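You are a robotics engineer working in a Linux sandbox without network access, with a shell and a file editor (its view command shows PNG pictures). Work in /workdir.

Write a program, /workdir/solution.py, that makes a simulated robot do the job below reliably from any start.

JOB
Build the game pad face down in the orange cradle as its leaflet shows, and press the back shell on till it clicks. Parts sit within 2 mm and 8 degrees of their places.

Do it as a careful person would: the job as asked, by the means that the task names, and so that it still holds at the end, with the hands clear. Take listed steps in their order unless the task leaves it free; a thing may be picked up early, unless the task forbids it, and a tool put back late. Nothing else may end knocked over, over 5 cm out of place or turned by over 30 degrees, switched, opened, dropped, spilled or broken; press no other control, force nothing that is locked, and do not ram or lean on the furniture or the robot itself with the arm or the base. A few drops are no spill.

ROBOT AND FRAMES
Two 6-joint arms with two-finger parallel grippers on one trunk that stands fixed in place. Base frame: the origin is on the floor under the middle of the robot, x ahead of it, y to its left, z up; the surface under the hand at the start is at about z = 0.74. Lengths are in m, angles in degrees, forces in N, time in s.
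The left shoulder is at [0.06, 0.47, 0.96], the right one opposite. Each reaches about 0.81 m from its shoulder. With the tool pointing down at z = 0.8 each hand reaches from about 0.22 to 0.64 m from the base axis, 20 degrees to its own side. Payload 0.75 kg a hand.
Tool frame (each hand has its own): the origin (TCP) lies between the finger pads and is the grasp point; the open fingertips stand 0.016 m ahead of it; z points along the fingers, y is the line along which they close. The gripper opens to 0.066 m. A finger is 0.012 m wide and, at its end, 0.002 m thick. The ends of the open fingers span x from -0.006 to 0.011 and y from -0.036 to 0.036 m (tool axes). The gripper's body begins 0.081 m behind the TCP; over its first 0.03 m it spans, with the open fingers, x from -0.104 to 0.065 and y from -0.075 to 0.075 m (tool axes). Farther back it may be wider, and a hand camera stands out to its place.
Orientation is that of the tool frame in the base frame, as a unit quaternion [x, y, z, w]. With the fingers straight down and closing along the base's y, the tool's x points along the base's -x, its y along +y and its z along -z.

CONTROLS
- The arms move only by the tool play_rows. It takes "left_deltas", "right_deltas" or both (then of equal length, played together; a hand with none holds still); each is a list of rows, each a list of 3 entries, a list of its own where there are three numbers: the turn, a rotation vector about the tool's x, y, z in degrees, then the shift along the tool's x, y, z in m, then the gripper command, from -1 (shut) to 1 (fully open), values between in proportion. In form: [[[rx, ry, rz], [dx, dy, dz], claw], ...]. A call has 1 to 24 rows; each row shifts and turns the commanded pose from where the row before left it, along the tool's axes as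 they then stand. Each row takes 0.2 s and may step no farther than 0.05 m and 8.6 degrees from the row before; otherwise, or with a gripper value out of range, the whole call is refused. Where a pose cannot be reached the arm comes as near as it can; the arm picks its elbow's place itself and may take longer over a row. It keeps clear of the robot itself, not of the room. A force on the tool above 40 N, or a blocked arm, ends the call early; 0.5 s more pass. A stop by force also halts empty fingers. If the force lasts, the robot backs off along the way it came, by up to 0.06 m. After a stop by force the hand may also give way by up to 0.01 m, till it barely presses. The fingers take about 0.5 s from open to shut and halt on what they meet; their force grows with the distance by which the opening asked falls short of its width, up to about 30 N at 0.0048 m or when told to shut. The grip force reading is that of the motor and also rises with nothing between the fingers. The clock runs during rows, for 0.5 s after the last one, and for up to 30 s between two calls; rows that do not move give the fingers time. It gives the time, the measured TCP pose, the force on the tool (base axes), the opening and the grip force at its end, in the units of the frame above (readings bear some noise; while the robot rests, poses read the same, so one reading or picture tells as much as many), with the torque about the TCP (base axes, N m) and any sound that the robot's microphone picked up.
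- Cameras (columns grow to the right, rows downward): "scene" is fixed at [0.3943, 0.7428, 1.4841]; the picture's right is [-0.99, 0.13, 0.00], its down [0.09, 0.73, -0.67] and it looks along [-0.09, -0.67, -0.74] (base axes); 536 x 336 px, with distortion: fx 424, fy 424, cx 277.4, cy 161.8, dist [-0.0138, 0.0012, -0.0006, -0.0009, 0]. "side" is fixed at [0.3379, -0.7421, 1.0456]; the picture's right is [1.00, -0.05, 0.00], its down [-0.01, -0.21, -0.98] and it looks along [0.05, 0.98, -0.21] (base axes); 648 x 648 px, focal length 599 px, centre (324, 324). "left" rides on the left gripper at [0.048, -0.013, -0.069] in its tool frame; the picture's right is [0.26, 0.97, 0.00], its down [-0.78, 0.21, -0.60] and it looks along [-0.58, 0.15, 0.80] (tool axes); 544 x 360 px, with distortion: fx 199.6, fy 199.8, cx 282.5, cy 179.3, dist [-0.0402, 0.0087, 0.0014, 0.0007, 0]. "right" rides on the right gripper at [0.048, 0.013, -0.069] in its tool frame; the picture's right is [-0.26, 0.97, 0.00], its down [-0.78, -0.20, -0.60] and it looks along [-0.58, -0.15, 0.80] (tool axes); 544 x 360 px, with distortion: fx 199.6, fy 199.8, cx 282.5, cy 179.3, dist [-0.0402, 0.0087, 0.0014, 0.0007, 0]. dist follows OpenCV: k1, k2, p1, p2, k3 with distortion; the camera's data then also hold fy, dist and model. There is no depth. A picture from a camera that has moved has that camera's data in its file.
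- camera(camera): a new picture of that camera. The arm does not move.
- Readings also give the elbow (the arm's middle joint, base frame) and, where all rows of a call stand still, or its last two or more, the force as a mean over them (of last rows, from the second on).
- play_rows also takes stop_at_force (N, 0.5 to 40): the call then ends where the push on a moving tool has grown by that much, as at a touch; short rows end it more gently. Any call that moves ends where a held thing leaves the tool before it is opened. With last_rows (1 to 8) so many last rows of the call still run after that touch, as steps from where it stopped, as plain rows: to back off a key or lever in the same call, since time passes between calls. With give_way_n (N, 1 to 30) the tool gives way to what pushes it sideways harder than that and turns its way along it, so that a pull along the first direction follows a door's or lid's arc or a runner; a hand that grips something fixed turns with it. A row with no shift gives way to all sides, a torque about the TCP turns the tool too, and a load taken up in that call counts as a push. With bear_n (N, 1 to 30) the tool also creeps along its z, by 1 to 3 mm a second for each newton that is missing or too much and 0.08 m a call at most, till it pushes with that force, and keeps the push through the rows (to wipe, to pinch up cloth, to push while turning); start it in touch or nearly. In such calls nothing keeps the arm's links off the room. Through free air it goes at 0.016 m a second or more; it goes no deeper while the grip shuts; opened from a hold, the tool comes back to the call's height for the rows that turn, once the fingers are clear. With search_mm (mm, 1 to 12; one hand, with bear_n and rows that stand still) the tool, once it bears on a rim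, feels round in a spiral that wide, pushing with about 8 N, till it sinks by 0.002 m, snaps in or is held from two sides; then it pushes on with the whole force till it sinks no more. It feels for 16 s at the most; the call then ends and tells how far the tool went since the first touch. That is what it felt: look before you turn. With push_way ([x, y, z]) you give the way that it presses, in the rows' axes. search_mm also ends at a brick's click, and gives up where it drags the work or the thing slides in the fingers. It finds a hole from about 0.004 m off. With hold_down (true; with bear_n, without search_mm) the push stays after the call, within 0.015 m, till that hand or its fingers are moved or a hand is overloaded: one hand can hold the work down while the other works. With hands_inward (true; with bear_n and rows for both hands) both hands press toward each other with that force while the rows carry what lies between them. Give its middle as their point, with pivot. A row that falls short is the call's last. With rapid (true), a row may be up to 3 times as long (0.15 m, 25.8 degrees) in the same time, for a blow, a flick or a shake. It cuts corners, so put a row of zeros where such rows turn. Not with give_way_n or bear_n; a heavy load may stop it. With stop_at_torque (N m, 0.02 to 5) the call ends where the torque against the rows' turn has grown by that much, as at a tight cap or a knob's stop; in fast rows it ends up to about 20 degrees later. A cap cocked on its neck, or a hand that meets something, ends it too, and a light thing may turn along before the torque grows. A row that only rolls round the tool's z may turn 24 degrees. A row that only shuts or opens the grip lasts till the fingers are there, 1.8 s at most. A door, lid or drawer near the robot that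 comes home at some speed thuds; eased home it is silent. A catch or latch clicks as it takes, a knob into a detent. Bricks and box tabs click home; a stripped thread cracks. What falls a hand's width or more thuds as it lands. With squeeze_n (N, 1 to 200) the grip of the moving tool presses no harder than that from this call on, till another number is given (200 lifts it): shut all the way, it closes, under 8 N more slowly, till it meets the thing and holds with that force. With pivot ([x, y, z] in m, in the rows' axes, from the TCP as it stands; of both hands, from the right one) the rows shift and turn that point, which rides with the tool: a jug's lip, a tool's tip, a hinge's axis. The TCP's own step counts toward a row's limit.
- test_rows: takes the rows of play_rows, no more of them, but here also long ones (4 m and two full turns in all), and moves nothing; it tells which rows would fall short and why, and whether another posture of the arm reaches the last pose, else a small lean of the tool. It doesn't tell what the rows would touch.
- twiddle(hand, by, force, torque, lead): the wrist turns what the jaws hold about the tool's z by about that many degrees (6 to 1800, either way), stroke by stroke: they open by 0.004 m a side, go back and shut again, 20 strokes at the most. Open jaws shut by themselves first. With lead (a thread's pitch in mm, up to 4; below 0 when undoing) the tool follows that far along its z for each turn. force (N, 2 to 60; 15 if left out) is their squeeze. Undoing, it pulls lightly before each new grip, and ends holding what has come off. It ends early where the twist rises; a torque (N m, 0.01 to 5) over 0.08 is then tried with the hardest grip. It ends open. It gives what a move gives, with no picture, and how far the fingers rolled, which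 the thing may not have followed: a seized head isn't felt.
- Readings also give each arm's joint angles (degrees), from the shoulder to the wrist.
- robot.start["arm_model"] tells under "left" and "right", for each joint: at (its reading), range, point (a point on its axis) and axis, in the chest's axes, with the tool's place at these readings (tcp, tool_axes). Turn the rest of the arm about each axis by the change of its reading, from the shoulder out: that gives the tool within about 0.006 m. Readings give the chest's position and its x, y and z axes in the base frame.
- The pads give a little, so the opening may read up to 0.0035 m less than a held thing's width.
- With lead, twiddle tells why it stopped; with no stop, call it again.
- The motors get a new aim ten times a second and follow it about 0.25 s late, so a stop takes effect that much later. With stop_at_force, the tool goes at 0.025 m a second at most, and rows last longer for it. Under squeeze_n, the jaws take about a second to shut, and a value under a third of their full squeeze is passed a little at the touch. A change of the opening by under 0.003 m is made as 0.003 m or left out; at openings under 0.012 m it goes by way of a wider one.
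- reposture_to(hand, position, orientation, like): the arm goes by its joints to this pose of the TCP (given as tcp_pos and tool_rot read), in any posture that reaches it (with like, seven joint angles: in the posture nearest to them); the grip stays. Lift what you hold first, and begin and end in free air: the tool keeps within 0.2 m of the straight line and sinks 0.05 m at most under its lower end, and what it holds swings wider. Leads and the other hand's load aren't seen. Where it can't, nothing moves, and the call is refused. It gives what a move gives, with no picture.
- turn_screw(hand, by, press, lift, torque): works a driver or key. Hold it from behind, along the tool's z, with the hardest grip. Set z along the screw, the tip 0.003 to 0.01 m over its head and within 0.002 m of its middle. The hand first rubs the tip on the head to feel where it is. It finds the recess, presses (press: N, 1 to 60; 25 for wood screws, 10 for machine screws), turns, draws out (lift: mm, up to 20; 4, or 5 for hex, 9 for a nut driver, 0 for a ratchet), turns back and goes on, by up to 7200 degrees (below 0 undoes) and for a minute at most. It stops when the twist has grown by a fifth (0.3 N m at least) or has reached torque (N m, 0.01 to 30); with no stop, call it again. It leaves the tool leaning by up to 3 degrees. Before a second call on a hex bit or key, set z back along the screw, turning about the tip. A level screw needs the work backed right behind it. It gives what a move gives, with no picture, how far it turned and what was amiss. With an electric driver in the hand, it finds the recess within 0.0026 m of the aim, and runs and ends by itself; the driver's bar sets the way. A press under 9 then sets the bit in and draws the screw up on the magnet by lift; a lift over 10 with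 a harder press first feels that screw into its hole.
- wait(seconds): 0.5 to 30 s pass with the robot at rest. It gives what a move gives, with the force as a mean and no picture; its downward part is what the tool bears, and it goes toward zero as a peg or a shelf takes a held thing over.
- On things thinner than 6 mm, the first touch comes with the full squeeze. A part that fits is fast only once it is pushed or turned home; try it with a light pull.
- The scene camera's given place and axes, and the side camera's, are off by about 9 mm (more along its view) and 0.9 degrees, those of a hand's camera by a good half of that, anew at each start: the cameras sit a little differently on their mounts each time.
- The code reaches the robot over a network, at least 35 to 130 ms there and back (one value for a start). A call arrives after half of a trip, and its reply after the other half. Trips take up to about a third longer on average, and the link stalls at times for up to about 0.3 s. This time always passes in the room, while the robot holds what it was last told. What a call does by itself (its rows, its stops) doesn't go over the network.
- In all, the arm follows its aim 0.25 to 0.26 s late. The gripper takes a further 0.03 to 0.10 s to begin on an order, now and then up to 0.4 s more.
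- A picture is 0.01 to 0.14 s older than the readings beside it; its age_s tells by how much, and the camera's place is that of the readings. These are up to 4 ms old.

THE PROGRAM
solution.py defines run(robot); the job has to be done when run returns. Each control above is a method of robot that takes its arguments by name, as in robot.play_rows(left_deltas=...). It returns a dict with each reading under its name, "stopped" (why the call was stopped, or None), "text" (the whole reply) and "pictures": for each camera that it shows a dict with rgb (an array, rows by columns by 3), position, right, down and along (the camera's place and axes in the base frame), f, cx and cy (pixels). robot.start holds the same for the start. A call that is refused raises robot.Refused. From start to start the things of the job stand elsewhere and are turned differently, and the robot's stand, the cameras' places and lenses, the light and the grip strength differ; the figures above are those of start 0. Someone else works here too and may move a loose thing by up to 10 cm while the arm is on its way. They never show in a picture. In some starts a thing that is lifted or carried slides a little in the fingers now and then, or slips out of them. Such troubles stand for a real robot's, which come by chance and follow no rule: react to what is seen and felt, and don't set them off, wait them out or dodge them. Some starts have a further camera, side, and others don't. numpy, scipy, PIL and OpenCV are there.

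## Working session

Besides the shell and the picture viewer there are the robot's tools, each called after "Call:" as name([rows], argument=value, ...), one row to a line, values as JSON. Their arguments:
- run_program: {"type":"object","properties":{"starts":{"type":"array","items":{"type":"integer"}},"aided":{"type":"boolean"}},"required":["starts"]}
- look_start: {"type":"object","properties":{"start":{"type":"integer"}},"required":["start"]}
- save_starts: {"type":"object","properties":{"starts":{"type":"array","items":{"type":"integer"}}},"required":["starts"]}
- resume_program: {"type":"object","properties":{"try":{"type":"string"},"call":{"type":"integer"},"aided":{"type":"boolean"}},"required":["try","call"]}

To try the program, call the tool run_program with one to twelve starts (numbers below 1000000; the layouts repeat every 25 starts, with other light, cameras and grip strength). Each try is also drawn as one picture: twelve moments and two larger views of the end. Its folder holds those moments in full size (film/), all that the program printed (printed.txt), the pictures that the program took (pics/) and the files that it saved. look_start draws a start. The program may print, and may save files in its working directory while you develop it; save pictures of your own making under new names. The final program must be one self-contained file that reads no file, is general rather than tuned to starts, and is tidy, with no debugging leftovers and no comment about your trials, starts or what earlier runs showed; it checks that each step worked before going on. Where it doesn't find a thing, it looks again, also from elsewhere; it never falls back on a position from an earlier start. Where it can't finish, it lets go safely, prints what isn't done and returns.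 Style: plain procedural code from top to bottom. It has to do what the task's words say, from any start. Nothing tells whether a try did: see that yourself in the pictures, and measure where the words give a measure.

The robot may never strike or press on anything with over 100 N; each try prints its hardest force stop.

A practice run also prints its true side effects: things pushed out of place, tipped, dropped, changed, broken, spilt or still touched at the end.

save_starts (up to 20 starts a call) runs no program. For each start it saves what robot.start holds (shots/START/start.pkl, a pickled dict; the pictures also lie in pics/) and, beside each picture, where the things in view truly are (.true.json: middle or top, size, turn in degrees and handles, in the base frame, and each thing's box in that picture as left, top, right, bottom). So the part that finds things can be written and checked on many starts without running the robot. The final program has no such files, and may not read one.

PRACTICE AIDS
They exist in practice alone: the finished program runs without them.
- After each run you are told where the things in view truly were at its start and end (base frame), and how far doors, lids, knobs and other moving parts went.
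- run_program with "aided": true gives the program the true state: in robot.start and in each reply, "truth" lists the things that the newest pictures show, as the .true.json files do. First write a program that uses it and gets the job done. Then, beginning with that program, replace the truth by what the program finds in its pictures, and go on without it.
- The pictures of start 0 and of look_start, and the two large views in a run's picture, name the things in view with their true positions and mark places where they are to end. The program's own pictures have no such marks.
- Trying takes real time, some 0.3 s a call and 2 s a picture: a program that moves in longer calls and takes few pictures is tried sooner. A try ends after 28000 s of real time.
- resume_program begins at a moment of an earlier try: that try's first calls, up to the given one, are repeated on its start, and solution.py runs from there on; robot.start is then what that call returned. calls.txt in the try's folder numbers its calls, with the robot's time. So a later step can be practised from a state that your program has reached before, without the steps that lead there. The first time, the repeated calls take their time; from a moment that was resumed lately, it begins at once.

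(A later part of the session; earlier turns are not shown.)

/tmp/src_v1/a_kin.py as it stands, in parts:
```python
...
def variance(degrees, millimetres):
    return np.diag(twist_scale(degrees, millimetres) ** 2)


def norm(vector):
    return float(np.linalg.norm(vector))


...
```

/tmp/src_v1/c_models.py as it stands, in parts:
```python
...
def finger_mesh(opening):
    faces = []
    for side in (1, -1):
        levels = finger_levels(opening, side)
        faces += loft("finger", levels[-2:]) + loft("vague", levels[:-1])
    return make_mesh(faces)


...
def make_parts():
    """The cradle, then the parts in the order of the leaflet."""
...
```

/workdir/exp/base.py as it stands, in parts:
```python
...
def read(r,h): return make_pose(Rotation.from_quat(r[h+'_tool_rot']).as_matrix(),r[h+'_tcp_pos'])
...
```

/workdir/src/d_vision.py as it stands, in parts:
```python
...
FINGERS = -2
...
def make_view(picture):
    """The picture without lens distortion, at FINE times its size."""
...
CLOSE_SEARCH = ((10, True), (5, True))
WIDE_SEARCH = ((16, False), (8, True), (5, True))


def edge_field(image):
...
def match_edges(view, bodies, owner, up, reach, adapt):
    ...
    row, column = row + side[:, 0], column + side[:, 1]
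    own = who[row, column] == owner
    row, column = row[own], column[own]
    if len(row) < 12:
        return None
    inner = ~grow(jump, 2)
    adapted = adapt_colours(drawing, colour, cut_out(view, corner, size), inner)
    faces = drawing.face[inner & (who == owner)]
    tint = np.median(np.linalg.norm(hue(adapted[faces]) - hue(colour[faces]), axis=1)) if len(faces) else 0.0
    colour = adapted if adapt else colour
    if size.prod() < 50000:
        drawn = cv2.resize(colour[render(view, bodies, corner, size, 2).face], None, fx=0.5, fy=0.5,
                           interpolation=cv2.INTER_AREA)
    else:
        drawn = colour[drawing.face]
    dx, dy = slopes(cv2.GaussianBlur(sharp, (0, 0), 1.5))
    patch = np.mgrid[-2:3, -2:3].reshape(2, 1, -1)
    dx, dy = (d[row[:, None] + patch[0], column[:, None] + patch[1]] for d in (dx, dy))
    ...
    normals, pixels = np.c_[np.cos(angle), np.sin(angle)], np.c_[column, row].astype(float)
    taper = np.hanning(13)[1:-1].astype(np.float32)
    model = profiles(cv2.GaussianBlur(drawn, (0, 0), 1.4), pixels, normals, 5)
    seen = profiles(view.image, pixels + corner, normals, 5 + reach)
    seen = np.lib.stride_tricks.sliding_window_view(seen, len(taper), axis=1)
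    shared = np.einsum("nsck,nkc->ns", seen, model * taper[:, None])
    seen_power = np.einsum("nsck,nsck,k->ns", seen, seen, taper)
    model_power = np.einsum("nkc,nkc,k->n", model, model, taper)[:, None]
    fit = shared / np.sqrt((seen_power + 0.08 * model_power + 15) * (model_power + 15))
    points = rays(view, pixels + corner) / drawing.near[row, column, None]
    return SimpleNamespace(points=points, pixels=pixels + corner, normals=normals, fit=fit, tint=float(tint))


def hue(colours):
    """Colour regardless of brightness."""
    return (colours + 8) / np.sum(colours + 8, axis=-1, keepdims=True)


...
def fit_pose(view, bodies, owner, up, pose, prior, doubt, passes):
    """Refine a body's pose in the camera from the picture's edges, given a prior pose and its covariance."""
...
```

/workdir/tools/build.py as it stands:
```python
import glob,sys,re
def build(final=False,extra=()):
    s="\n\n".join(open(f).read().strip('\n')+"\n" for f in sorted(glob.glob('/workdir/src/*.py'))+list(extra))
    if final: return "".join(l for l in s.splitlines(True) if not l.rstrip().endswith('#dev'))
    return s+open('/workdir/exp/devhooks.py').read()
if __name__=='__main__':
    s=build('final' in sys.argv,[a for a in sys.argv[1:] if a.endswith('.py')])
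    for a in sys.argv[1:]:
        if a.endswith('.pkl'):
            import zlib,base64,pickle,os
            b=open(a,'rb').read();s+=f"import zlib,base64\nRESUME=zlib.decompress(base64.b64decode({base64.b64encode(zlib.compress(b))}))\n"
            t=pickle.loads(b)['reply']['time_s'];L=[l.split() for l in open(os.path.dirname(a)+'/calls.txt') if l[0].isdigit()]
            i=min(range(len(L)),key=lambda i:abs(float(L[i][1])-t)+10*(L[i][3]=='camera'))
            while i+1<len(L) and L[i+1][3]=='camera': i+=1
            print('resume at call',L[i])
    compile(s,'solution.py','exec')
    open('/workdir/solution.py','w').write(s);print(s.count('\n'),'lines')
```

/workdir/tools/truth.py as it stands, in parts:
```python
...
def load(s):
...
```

Call:
resume_program(try="012_start10", call=44, aided=true)

```text
start 10: the program ran to its end; ended at 594 s after 289 calls; force stops 0; side effects: none; picture: runs/015_start10/film.png
truly, at the start (base frame, m): front shell middle [0.365, 0.121, 0.752], turned -84.0 degrees; direction key middle [0.503, 0.241, 0.747], turned 47.0 degrees; pad button middle [0.547, -0.167, 0.747], turned 11.0 degrees; pad button middle [0.473, 0.186, 0.747], turned 175.0 degrees; pad button middle [0.538, -0.095, 0.747], turned -76.0 degrees; pad button middle [0.499, -0.12, 0.747], turned -124.0 degrees; menu key middle [0.56, 0.156, 0.747], turned -169.0 degrees; menu key middle [0.403, 0.353, 0.747], turned 153.0 degrees; direction contact pad middle [0.335, 0.258, 0.742], turned -112.0 degrees; button contact pad middle [0.286, 0.165, 0.742], turned -85.0 degrees; menu contact pad middle [0.255, 0.057, 0.747], turned -93.0 degrees; pad circuit board middle [0.248, -0.063, 0.751], turned -88.0 degrees; back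 shell middle [0.358, -0.09, 0.748], turned 84.0 degrees; clock oscillator middle [0.415, -0.275, 0.751], turned -90.0 degrees; program chip middle [0.47, -0.275, 0.749], turned -90.0 degrees; relay middle [0.415, -0.34, 0.758], turned -90.0 degrees
truly, at the end (base frame, m): front shell middle [0.463, 0.036, 0.763], turned -90.0 degrees; direction key middle [0.463, -0.01, 0.755], turned 90.0 degrees; pad button middle [0.474, 0.093, 0.763], turned 73.0 degrees; pad button middle [0.473, 0.186, 0.747], turned 175.0 degrees; pad button middle [0.538, -0.095, 0.747], turned -76.0 degrees; pad button middle [0.499, -0.12, 0.747], turned -124.0 degrees; menu key middle [0.475, 0.035, 0.761], turned -6.0 degrees; menu key middle [0.403, 0.353, 0.747], turned 153.0 degrees; direction contact pad middle [0.335, 0.258, 0.742], turned -112.0 degrees; button contact pad middle [0.286, 0.165, 0.742], turned -85.0 degrees; menu contact pad middle [0.255, 0.057, 0.747], turned -93.0 degrees; pad circuit board middle [0.248, -0.063, 0.751], turned -88.0 degrees; back shell middle [0.358, -0.09, 0.748], turned 84.0 degrees; memory module middle [0.36, -0.435, 0.757], turned -90.0 degrees; leaflet middle [0.727, 0.084, 0.873], turned -100.0 degrees; memory module middle [0.415, -0.435, 0.757], turned -90.0 degrees
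-5.8  -1.4] [(154.0, 78)] 7 [-0.3  0.4 14.6] [0.8 2.3 3. ] [-1.8, -1.1, 2.9] 12.4 stopped in row 3 (right hand): it sank and bears again, or is held from two sides; the commanded pose is now the measured one
B 1 slip False [0. 0. 0. 0. 0. 0.] [(142.0, 63)] 3 [-0.9 -0.5 16.4] [ 2.1 -1.   2.4] [-2.6, -1.8, 2.8] 14.1 stopped in row 3 (right hand): it sank and bears again, or is held from two sides; the commanded pose is now the measured one
B 1 slip False [0. 0. 0. 0. 0. 0.] [(146.0, 68)] 5 [-1.5  0.8 14.1] [-1.   3.   4.4] [-6.3, -5.1, 2.1] 19.0 stopped in row 3 (right hand): it sank and bears again, or is held from two sides; the commanded pose is now the measured one
B 2 slip False [0. 0. 0. 0. 0. 0.] [(-89.0, 6), (146.0, 68)] 7 [-1.3  0.  13.2] [-9.3  7.3  7.9] [4.1, 4.9, 6.1] 19.2 None
second menu key [91.0, -100.0] -88.72942450923158
A 0 slip True [ 0.  -0.1  0.4  0.  -0.1 -0.1] [(-85.0, 0), (103.0, 43), (90.0, 1)] 6 [ 1.5  0.8 17.7] [ 1.5  0.9 17.7] [0.1, 0.3, 4.7] 1.6 None
A 0 slip True [ 0.   0.7  0.4 -0.5 -0.1  0.3] [(-85.0, 0), (103.0, 43), (89.0, 1)] 7 [-0.1  1.3 15.5] [-0.   1.3 15.5] [-2.4, 2.0, 3.0] 1.6 None
A 1 slip True [-0.1 -0.8 -0.2  0.4  0.1 -0.1] [(-87.0, 2), (89.0, 1)] 7 [-0.7 -0.4 15.3] [ 0.5  1.1 15.2] [-1.9, 1.1, 3.2] 1.6 None
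A 1 slip True [-0.1  0.1  0.  -0.1  0.   0. ] [(-87.0, 2), (89.0, 1)] 4 [ 0.5  1.3 15.4] [ 1.3  2.2 15.3] [1.5, -1.1, 0.1] 1.6 None
A 2 slip True [-0.8  0.   0.7  0.   0.  -0.1] [(-87.0, 2), (89.0, 1)] 3 [-0.   2.  15.4] [ 1.2  2.8 15.3] [4.3, -4.3, -0.7] 1.7 None
B 0 slip True [-1.  -0.  -0.4  0.2 -0.  -0.2] [(-87.0, 2), (89.0, 1)] 6 [-0.3  0.5 14.8] [0.1 0.8 4.4] [-1.2, 1.3, 4.8] 9.0 stopped in row 3 (left hand): it sank and bears again, or is held from two sides; the commanded pose is now the measured one
B 0 slip True [ 0.3 -0.  -1.3 -0.6 -0.3  0.6] [(89.0, 1)] 5 [-0.1  0.1 14.4] [0.1 0.4 5.2] [0.4, 0.9, 4.7] 6.9 stopped in row 3 (left hand): it sank and bears again, or is held from two sides; the commanded pose is now the measured one
B 1 slip True [ 0.9 -0.3  0.9  0.2  0.1 -0. ] [(90.0, 1)] 3 [-0.9 -0.1 15. ] [0.7 0.9 5.3] [2.0, -0.8, 4.0] 12.3 stopped in row 3 (left hand): it sank and bears again, or is held from two sides; the commanded pose is now the measured one
B 1 slip True [-0.1  0.9  0.5 -0.3 -0.1  0.1] [(89.0, 0)] 4 [-0.4  0.4 15.2] [ 6.3  6.6 12. ] [-3.7, 3.0, 4.6] 18.6 None
B 2 slip True [-0.  -0.3 -0.1  0.  -0.   0. ] [(89.0, 2)] 7 [ 1.1  2.1 15. ] [ 2.6  8.9 11.7] [-5.7, 5.1, 6.2] 18.4 None
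```

```bash
cd /workdir; sed 's/stopped in row 3 (.* hand): //; s/; the commanded.*//; s/it sank and bears again, or is held from two sides/SANK/' runs/015_start10/printed.txt | head -20 | tr -s ' '; tail -1 runs/015_start10/notes.txt; grep nudge runs/015_start10/notes.txt | head -24 | tr -s ' '
```

```text
direction key [90.0] -178.72925227584807
A 0 slip True [-0. 0.4 0.1 -0. 0. 0.1] [(89.0, 2)] 3 [ 0.2 -0.4 15.1] [-1.3 0.6 12.9] [-3.9, 3.5, 3.9] 1.6 None
A 0 slip False [0. 0. 0. 0. 0. 0.] [(89.0, 3)] 3 [ 0.3 -0.3 13.6] [-1.7 1.2 15.4] [-3.2, 2.9, 0.0] 1.6 None
A 1 slip False [0. 0. 0. 0. 0. 0.] [(89.0, 2)] 3 [-0.9 -1.2 14. ] [-1.2 -0.7 13.8] [-1.1, 1.3, 1.8] 1.6 None
A 1 slip True [ 8.6 8.4 8.7 -3.2 0.8 4.2] [(89.0, 2)] 7 [-3.8 3.8 31.8] [-3.5 3.2 42.9] [-16.2, 19.9, 4.9] 1.6 None
A 2 slip True [ 3.4 -1.6 1.5 -0.5 0.9 0.3] [(81.0, 1)] 4 [-1.4 -2.2 26.6] [ 0. -3.6 26.4] [-3.2, 5.1, 3.6] 1.6 None
B 0 slip True [-5.7 -3.1 -1.6 2.8 -1.7 -4.4] [(79.0, 4)] 4 [ 0.3 -0.4 13.4] [ 2.3 1.3 10. ] [2.8, -2.5, 6.3] 17.4 None
B 0 slip True [ 4.6 -2.3 3.3 0.8 1. 5. ] [(84.0, 0)] 4 [ 0.1 -0.5 13.4] [ 3.4 -1.8 14. ] [-2.8, 6.2, 5.8] 17.4 None
B 1 slip True [ 5.2 -4.6 -1.2 0.7 1.8 3.6] [(83.0, 2)] 7 [ 1.4 0.9 16.3] [ 1.9 -13. 19.9] [-0.7, 0.5, 0.7] 8.9 SANK
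B 1 slip True [-2.1 0.1 0.9 -0. 0.2 0.7] [(88.0, 5)] 5 [ 1.1 0.4 14.2] [ 0.6 2.3 14. ] [4.3, -3.1, 7.2] 16.8 None
B 2 slip True [ 0.4 0.1 -0.4 0. 0.1 -0.2] [(88.0, 3)] 7 [-0.9 -0.2 14.5] [ 0. 0.4 14.8] [-3.8, 5.3, 8.3] 16.9 None
orange button [118.0, -100.0] -74.6399934344368
A 0 slip False [0. 0. 0. 0. 0. 0.] [(118.0, 1)] 2 [ 0.2 0.1 13.7] [-0. 1.2 14.1] [0.2, 1.6, 0.1] 1.6 None
A 0 slip False [0. 0. 0. 0. 0. 0.] [(118.0, 1)] 3 [ 0.3 0.3 14.6] [-0.6 1.9 15.7] [-0.3, -0.7, 0.7] 1.6 None
A 1 slip False [0. 0. 0. 0. 0. 0.] [(118.0, 8)] 6 [-1.2 -0.7 14.4] [-2. 0.7 15.7] [-0.6, 0.2, -0.1] 1.6 None
A 1 slip False [0. 0. 0. 0. 0. 0.] [(119.0, 7)] 3 [ 0.9 -0.7 15.3] [ 0.7 -0.4 11. ] [-4.6, -4.9, 3.8] 1.6 None
A 2 slip True [12. 11. 0.5 -2.2 3. 2.7] [(119.0, 12)] 7 [ 4.6 -16. 14.9] [ 3.1 -14. 14.7] [-6.3, -7.4, 3.9] 1.6 None
B 0 slip False [0. 0. 0. 0. 0. 0.] [(126.0, 38)] 3 [ 9.6 -17. 14.3] [ 6.6 -14.3 8.6] [-5.4, -7.2, -0.1] 16.5 SANK
B 0 slip True [ -3.9 -16.6 1. 11.4 -5.8 -1.4] [(154.0, 78)] 7 [-0.3 0.4 14.6] [0.8 2.3 3. ] [-1.8, -1.1, 2.9] 12.4 SANK
B 1 slip False [0. 0. 0. 0. 0. 0.] [(142.0, 63)] 3 [-0.9 -0.5 16.4] [ 2.1 -1. 2.4] [-2.6, -1.8, 2.8] 14.1 SANK
[289] real 602.98 cpu 22.70
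[5] nudge [-0.82 4.1 -0.96 -1.57 -3.13 1.24] miss [ 0.23 -1.22 0.93]
[7] nudge [-0.4 1.78 -0.67 -0.15 -0.99 -0.1 ] miss [-0.07 -1.07 0.57]
[8] nudge [ 0. 0.05 -0.06 0.53 0.05 -0.16] miss [-0.44 0.12 0.75]
[9] nudge [-0. 0.05 0.15 -0.24 -0.45 0.46] miss [-0.11 0.39 0.65]
[14] nudge [ 0.87 2.16 -0.9 -3.13 -0.27 2.77] miss [ 0.16 -0.39 2.55]
[16] nudge [ 0.3 0.94 -0.71 -0.99 0.29 0.68] miss [-1.04 0.44 -0.85]
[17] nudge [ 0.03 0.13 -0.43 0.04 0.24 -0.07] miss [-0.57 -0.24 0.69]
[18] nudge [ 0.08 0.15 -0.17 -0.09 0.06 0.15] miss [-0.13 0.28 0.16]
[20] nudge [-0.12 -0.58 -0.25 0.14 1.26 -0.23] miss [ 2.43 -2.61 1.01]
[23] nudge [ 0.08 0.54 -0.17 -0.12 0.95 0.12] miss [-0.44 -1.16 -0.9 ]
[24] nudge [ 0.08 -0.05 -0.12 0.03 0.4 -0.01] miss [-0.19 0.17 -1.27]
[26] nudge [-0.04 -0.62 0.34 -0.06 0.6 0.05] miss [-0.22 -0.57 -6.05]
[29] nudge [ 0.06 0.1 -0.58 0.08 0.84 -0.07] miss [ 1.32 -1.31 3.02]
[30] nudge [-0.02 0.05 0.46 0.02 -0.21 -0.14] miss [ 0.37 0.35 -0.89]
[32] nudge [-0.11 -0.4 -0.39 -0.12 1.03 -0.1 ] miss [-1.38 -0.7 -4.99]
[35] nudge [ 1.14 15.97 -32.88 -4. 28.53 12.07] miss [ 6.58 -8.47 34.75]
[36] nudge [ 0.04 3.58 -0.86 -0.01 0.89 0.17] miss [ 4.5 -5.39 25.62]
[37] nudge [-0.04 3.34 -2.02 0.1 1.24 -0.13] miss [ 5.24 -6.03 27.03]
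[38] nudge [-0.04 3.36 -1.82 0.07 1.28 -0.02] miss [ 3.34 -3.07 15.76]
[39] nudge [-0.04 3.22 -3.6 -0.05 2.33 -0.07] miss [ 4.4 -5.1 25.93]
[40] nudge [-0.02 3.15 -1.57 0.04 0.85 0.13] miss [ 3.01 -3.35 16.82]
[42] nudge [-0.07 1.87 0.61 -0. -0.86 0.03] miss [ 0.35 -0.16 6.27]
[45] nudge [-1.23 4.4 -6.66 3.58 3.95 0.51] miss [ 0.9 -3.37 18.13]
[46] nudge [ 0.18 4.61 -5.94 -0.16 3.51 0.18] miss [ 1.28 1.54 12.7 ]
```

```bash
cd /workdir && export OMP_NUM_THREADS=1 OPENBLAS_NUM_THREADS=1; grep REFUSED runs/015_start10/notes.txt | head -3| cut -c1-250; grep -c REFUSED runs/015_start10/notes.txt; grep -E "(track|recognise) (orange|direction key)" runs/015_start10/notes.txt | awk -F'[][]' '$2<30 || $2>85 && $2<112' | tr -s ' '; python - <<'E'
exec(open('/workdir/tools/off.py').read())
L=pickle.load(open('runs/015_start10/log.pkl','rb'))
for i in range(17,38):
    n,k,r=L['calls'][i]
    if n!='camera': print(i+1,n,k.get('bear_n',''),np.round(k.get('position',0),4).tolist(),r['left_tcp_pos'],r['time_s'])
E
```

```text
0
[2] recognise direction key s0.71 q0.53 n113 t0.02 d0.14 [-0.05 -0.15 2.34 0.1 0.19 0.33]
[2] recognise direction key s0.81 q0.59 n127 t0.02 d0.14 [ 0.01 -0.21 0.58 0.19 0.17 0.22]
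[2] recognise direction key s0.71 q0.51 n112 t0.02 d0.14 [-0.1 -0.15 2.26 0.07 0.28 0.46]
[4] track direction key s0.57 q0.51 n71 t0.01 d0.14 [-0.02 0.01 0.1 0.1 -1.54 1.72]
[6] track direction key s0.58 q0.39 n88 t0.01 d0.12 [-0.14 -0.04 -0.11 -0.15 0.51 0.41]
[13] track direction key s0.65 q0.45 n79 t0.02 d0.11 [-0.31 3.09 1.28 -0.7 -0.11 -0.64]
[15] track direction key s0.56 q0.37 n65 t0.02 d0.11 [-0.2 0.53 0.08 -0.03 0. 0.17]
[21] track direction key s0.39 q0.22 n48 t0.02 d0.11 [ 1.93 0.15 0.38 0.13 0.47 -0.13]
[21] track direction key s0.35 q0.15 n78 t0.02 d0.08 [34.8 15.12 -1.08 -9.47 4.94 24.6 ]
[27] track direction key s0.50 q0.23 n89 t0.02 d0.10 [18.14 12.8 10.06 -6.43 1.79 11.14]
[27] track direction key s0.47 q0.22 n84 t0.02 d0.10 [17.84 10.62 11.63 -6.27 1.71 10.6 ]
[98] recognise orange button s0.96 q0.82 n97 t0.03 d0.16 [ 0.02 0.24 -2.22 0.68 -0.16 1.15]
[100] track orange button s1.00 q0.73 n78 t0.05 d0.14 [ 0.26 0.49 0.19 -0.65 -0.78 1.74]
[102] track orange button s1.00 q0.69 n73 t0.02 d0.12 [-0.04 -0.11 0.26 -0.62 0.21 -0.63]
[109] track orange button s1.00 q0.94 n44 t0.19 d0.10 [ 0.72 0.16 -1.14 -0.07 0.34 0.31]
[109] track orange button s1.00 q0.93 n41 t0.19 d0.10 [ 1.37 0.45 2.26 -0.15 0.51 0.27]
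[111] track orange button s0.79 q0.72 n37 t0.19 d0.10 [ 1.71 0.92 1.96 -0.25 0.57 0.41]
[111] track orange button s0.90 q0.71 n44 t0.19 d0.10 [ 3.49 4.45 2.6 -1. 1.07 0.72]
18 play_rows  0 [0.456, -0.0055, 0.7915] 87.2
19 play_rows 1 0 [0.4575, -0.0062, 0.7894] 88.8
20 play_rows  0 [0.4585, -0.0081, 0.7968] 89.8
22 reposture_to  [0.4632, -0.0139, 0.8159] [0.4584, -0.0095, 0.7969] 91.3
23 play_rows  0 [0.456, -0.0072, 0.7901] 92.4
24 play_rows  0 [0.4562, -0.0061, 0.7897] 93.2
25 play_rows 1 0 [0.4581, -0.0073, 0.7915] 94.8
26 play_rows  0 [0.4563, -0.0066, 0.7895] 95.8
28 reposture_to  [0.4612, -0.0124, 0.8088] [0.4563, -0.0062, 0.7894] 97.2
29 play_rows  0 [0.4583, -0.0068, 0.7939] 98.1
30 play_rows  0 [0.4574, -0.0052, 0.79] 99.1
31 play_rows 1 0 [0.4576, -0.0056, 0.7898] 100.7
32 play_rows  0 [0.455, -0.007, 0.7904] 101.7
34 reposture_to  [0.4597, -0.0126, 0.8094] [0.4555, -0.0075, 0.7909] 103.2
35 play_rows  0 [0.4634, -0.0182, 0.8223] 105.5
36 play_rows  0 [0.4615, -0.0153, 0.8132] 107.3
37 play_rows  0 [0.4622, -0.0159, 0.8146] 109.0
38 play_rows  0 [0.4604, -0.0131, 0.8033] 110.6
```

```bash
cd /workdir && export OMP_NUM_THREADS=1 OPENBLAS_NUM_THREADS=1; python tools/see.py 015 v/a.png 4 300 2:direction_key:r 2:direction_key 4:direction_key:r 4:direction_key 13:direction_key:r 13:direction_key 109:orange:r 109:orange
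```

```text
(no output)
```

View /workdir/v/a.png

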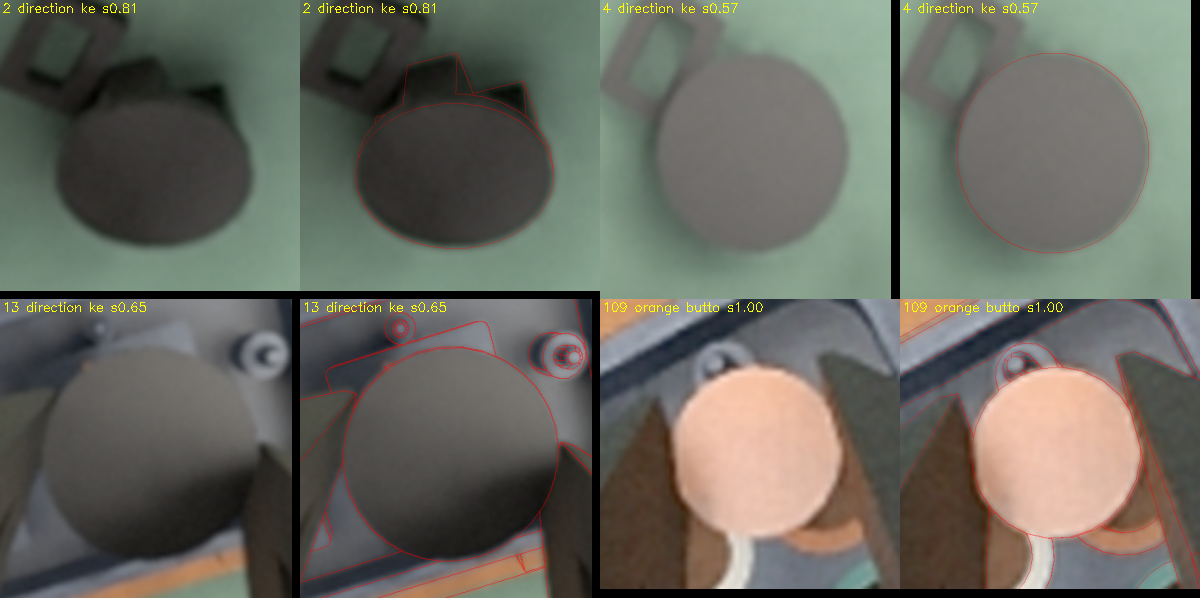

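```bash
cd /workdir && export OMP_NUM_THREADS=1 OPENBLAS_NUM_THREADS=1
python - <<'E'
s=open('src/d_vision.py').read()
s=s.replace('''    tint = np.median(np.linalg.norm(hue(adapted[faces]) - hue(colour[faces]), axis=1)) if len(faces) else 0.0
''','''    tint = np.median(off_colour(adapted[faces], colour[faces])) if len(faces) else 0.0
''')
s=s.replace('''(model_power + 15))
''','''(model_power + 15))
    if adapt:
        step = np.einsum("nsck,k->nsc", seen, PLAIN_EDGE * taper) / np.sqrt(PLAIN_EDGE ** 2 @ taper)
        single = np.sum(np.einsum("nkc,k->nc", model, PLAIN_EDGE * taper) ** 2, axis=1)[:, None] + 15
        single = single > 0.85 * model_power * (PLAIN_EDGE ** 2 @ taper)
        fit = np.maximum(fit, 0.75 * single * np.linalg.norm(step, axis=2) / np.sqrt(seen_power + 20))
''')
s=s.replace('''WIDE_SEARCH = ((16, False), (8, True), (5, True))
''','''WIDE_SEARCH = ((16, False), (8, True), (5, True))
PLAIN_EDGE = np.exp(-np.arange(-5, 6) ** 2 / 6).astype(np.float32)
''')
s=s.replace('''def hue(colours):
    """Colour regardless of brightness."""
    return (colours + 8) / np.sum(colours + 8, axis=-1, keepdims=True)
''','''def off_colour(seen, painted):
    """How far colours are from their paint, allowing for shade and for glare."""
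    seen, painted = ((colours + 8) / np.sum(colours + 8, axis=-1, keepdims=True) - 1 / 3 for colours in (seen, painted))
    strength = np.sum(seen * painted, axis=-1, keepdims=True) / (np.sum(painted ** 2, axis=-1, keepdims=True) + 1e-9)
    return np.linalg.norm(seen - np.clip(strength, 0.4, 1.4) * painted, axis=-1)
''')
open('src/d_vision.py','w').write(s)
E
cat > exp/refit.py <<'E'
exec(open('/workdir/tools/off.py').read())
P={p.name:p for p in make_parts()};R={}
for d in sys.argv[1:]:
  L=pickle.load(open(f'/workdir/runs/{d}/log.pkl','rb'));last=None
  for f in L['fits']:
    c=f['call']
    if c!=last:
        pic=dict(next(iter(L['calls'][c-1][2]['pictures'].values())));pic['rgb']=cv2.imdecode(pic['rgb'],1);v=make_view(pic);v.image*=f['gains'];last=c;seen=set()
    if f['name'] in seen: continue
    seen.add(f['name'])
    B=[(0,P[f['name']].mesh,f['prior']),(FINGERS,finger_mesh(f['opening']),f['eye'])]+[(1,P[n].mesh,f['world']@T) for n,T in f['others'].items() if n!=f['name'] and norm((f['world']@T-f['prior'])[:3,3])<.12]
    g=fit_pose(v,B,0,f['world'][:3,2],f['prior'],f['prior'],variance((2,2,10),5) if f['what']=='recognise' else variance(2,2),WIDE_SEARCH if f['what']=='recognise' else CLOSE_SEARCH)
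    if g: R.setdefault((f['name'],'held' if f['held']==f['name'] else f['what']),[]).append((c,f['fit']['share'],g.share,g.quality,g.tint))
for k in sorted(R): print(*k,' '.join(f"{c}:{a*100:.0f}>{b*100:.0f}q{q*100:.0f}t{t*100:.0f}" for c,a,b,q,t in sorted(R[k],key=lambda r:r[2])[:5]), 'maxtint',round(max(r[4] for r in R[k]),3))
E
python exp/refit.py 012_start10
```

```text
back shell recognise 5:100>100q84t1 maxtint 0.013
back shell track 16:72>76q37t2 55:94>95q51t1 57:97>97q66t1 9:97>98q66t1 7:98>99q55t1 maxtint 0.015
button contact pad recognise 5:87>88q58t1 475:88>93q60t0 498:95>97q66t0 maxtint 0.01
button contact pad track 53:83>83q54t1 487:82>84q40t0 500:82>90q52t0 14:91>91q57t1 12:93>93q64t1 maxtint 0.01
circuit board recognise 5:71>74q53t1 maxtint 0.008
circuit board track 7:23>41q16t1 55:44>44q19t1 12:66>65q34t0 60:64>67q38t0 53:72>74q53t1 maxtint 0.012
cradle recognise 7:22>18q7t3 5:22>25q19t2 9:95>98q68t1 maxtint 0.028
cradle track 230:90>21q11t1 123:68>79q27t0 369:74>81q35t0 255:84>83q47t0 360:88>83q32t0 maxtint 0.014
direction contact pad held 402:57>75q38t1 385:64>79q42t1 453:60>81q45t1 468:61>81q43t1 383:64>82q38t1 maxtint 0.011
direction contact pad recognise 5:100>68q54t2 375:97>97q67t1 maxtint 0.017
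direction contact pad track 471:12>19q7t1 53:93>93q72t1 377:87>95q68t1 14:96>95q72t1 12:99>100q79t1 maxtint 0.013
direction key held 161:12>49q22t1 195:13>55q22t1 150:12>58q27t1 212:17>61q28t1 139:35>62q25t1 maxtint 0.011
direction key recognise 128:81>86q63t1 9:91>92q81t1 maxtint 0.012
direction key track 215:38>28q7t1 12:78>82q66t1 14:83>83q74t1 132:81>83q45t1 60:87>87q70t1 maxtint 0.014
first menu key held 70:92>84q56t0 72:97>93q54t0 81:100>97q44t0 maxtint 0.004
first menu key recognise 47:55>58q45t5 51:52>58q41t5 7:100>100q75t4 60:100>100q87t2 62:100>100q82t1 maxtint 0.048
first menu key track 16:6>17q4t12 49:51>55q39t4 9:45>59q43t5 64:97>97q61t1 84:100>100q80t1 maxtint 0.124
front shell held 24:78>85q52t2 33:83>87q51t2 27:80>88q51t2 41:83>88q53t2 35:83>89q50t2 maxtint 0.016
front shell recognise 18:77>91q54t1 5:93>93q75t2 maxtint 0.017
front shell track 316:77>79q56t1 369:71>80q46t1 331:69>81q52t1 471:85>83q54t1 362:75>84q51t1 maxtint 0.019
menu contact pad held 362:52>54q31t2 360:51>54q30t2 343:66>77q39t0 369:75>82q45t2 maxtint 0.019
menu contact pad recognise 336:96>97q78t0 350:98>98q79t1 5:96>98q80t1 maxtint 0.006
menu contact pad track 7:85>86q74t1 372:92>93q68t1 338:87>95q50t0 352:93>96q76t1 12:98>97q71t0 maxtint 0.009
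orange button held 230:95>95q73t1 232:97>96q75t1 242:96>98q85t1 maxtint 0.013
orange button recognise 5:100>100q80t4 219:100>100q90t2 maxtint 0.037
orange button track 245:100>95q71t1 7:100>100q84t3 9:100>100q80t2 53:100>100q83t3 55:100>100q76t3 maxtint 0.034
purple button held 331:67>65q50t1 314:77>81q51t2 316:98>100q75t2 maxtint 0.018
purple button recognise 303:82>99q64t2 5:100>100q82t1 maxtint 0.015
purple button track 334:99>87q55t2 7:100>100q79t2 9:100>100q78t1 16:100>100q74t1 53:100>100q79t1 maxtint 0.025
second menu key held 98:29>39q23t0 115:21>52q16t0 100:40>71q54t0 117:29>80q37t0 123:83>93q41t0 maxtint 0.004
second menu key recognise 9:100>100q87t3 86:100>100q89t1 maxtint 0.029
second menu key track 88:95>96q60t1 12:100>100q80t3 14:100>100q79t2 16:100>100q85t2 57:100>100q91t2 maxtint 0.028
teal button held 257:8>74q40t2 264:82>77q37t2 255:52>84q53t3 maxtint 0.026
teal button recognise 248:93>98q56t2 9:100>100q87t0 maxtint 0.016
teal button track 267:98>77q28t2 250:57>83q36t2 12:100>100q76t1 14:100>100q63t1 16:100>100q70t1 maxtint 0.016
white button held 283:96>95q78t1 281:99>99q72t3 298:100>100q89t1 maxtint 0.028
white button recognise 270:71>82q59t2 5:93>96q71t2 maxtint 0.024
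white button track 301:99>78q55t1 7:86>86q75t1 272:74>86q59t2 55:87>87q77t1 53:87>90q69t2 maxtint 0.021
```

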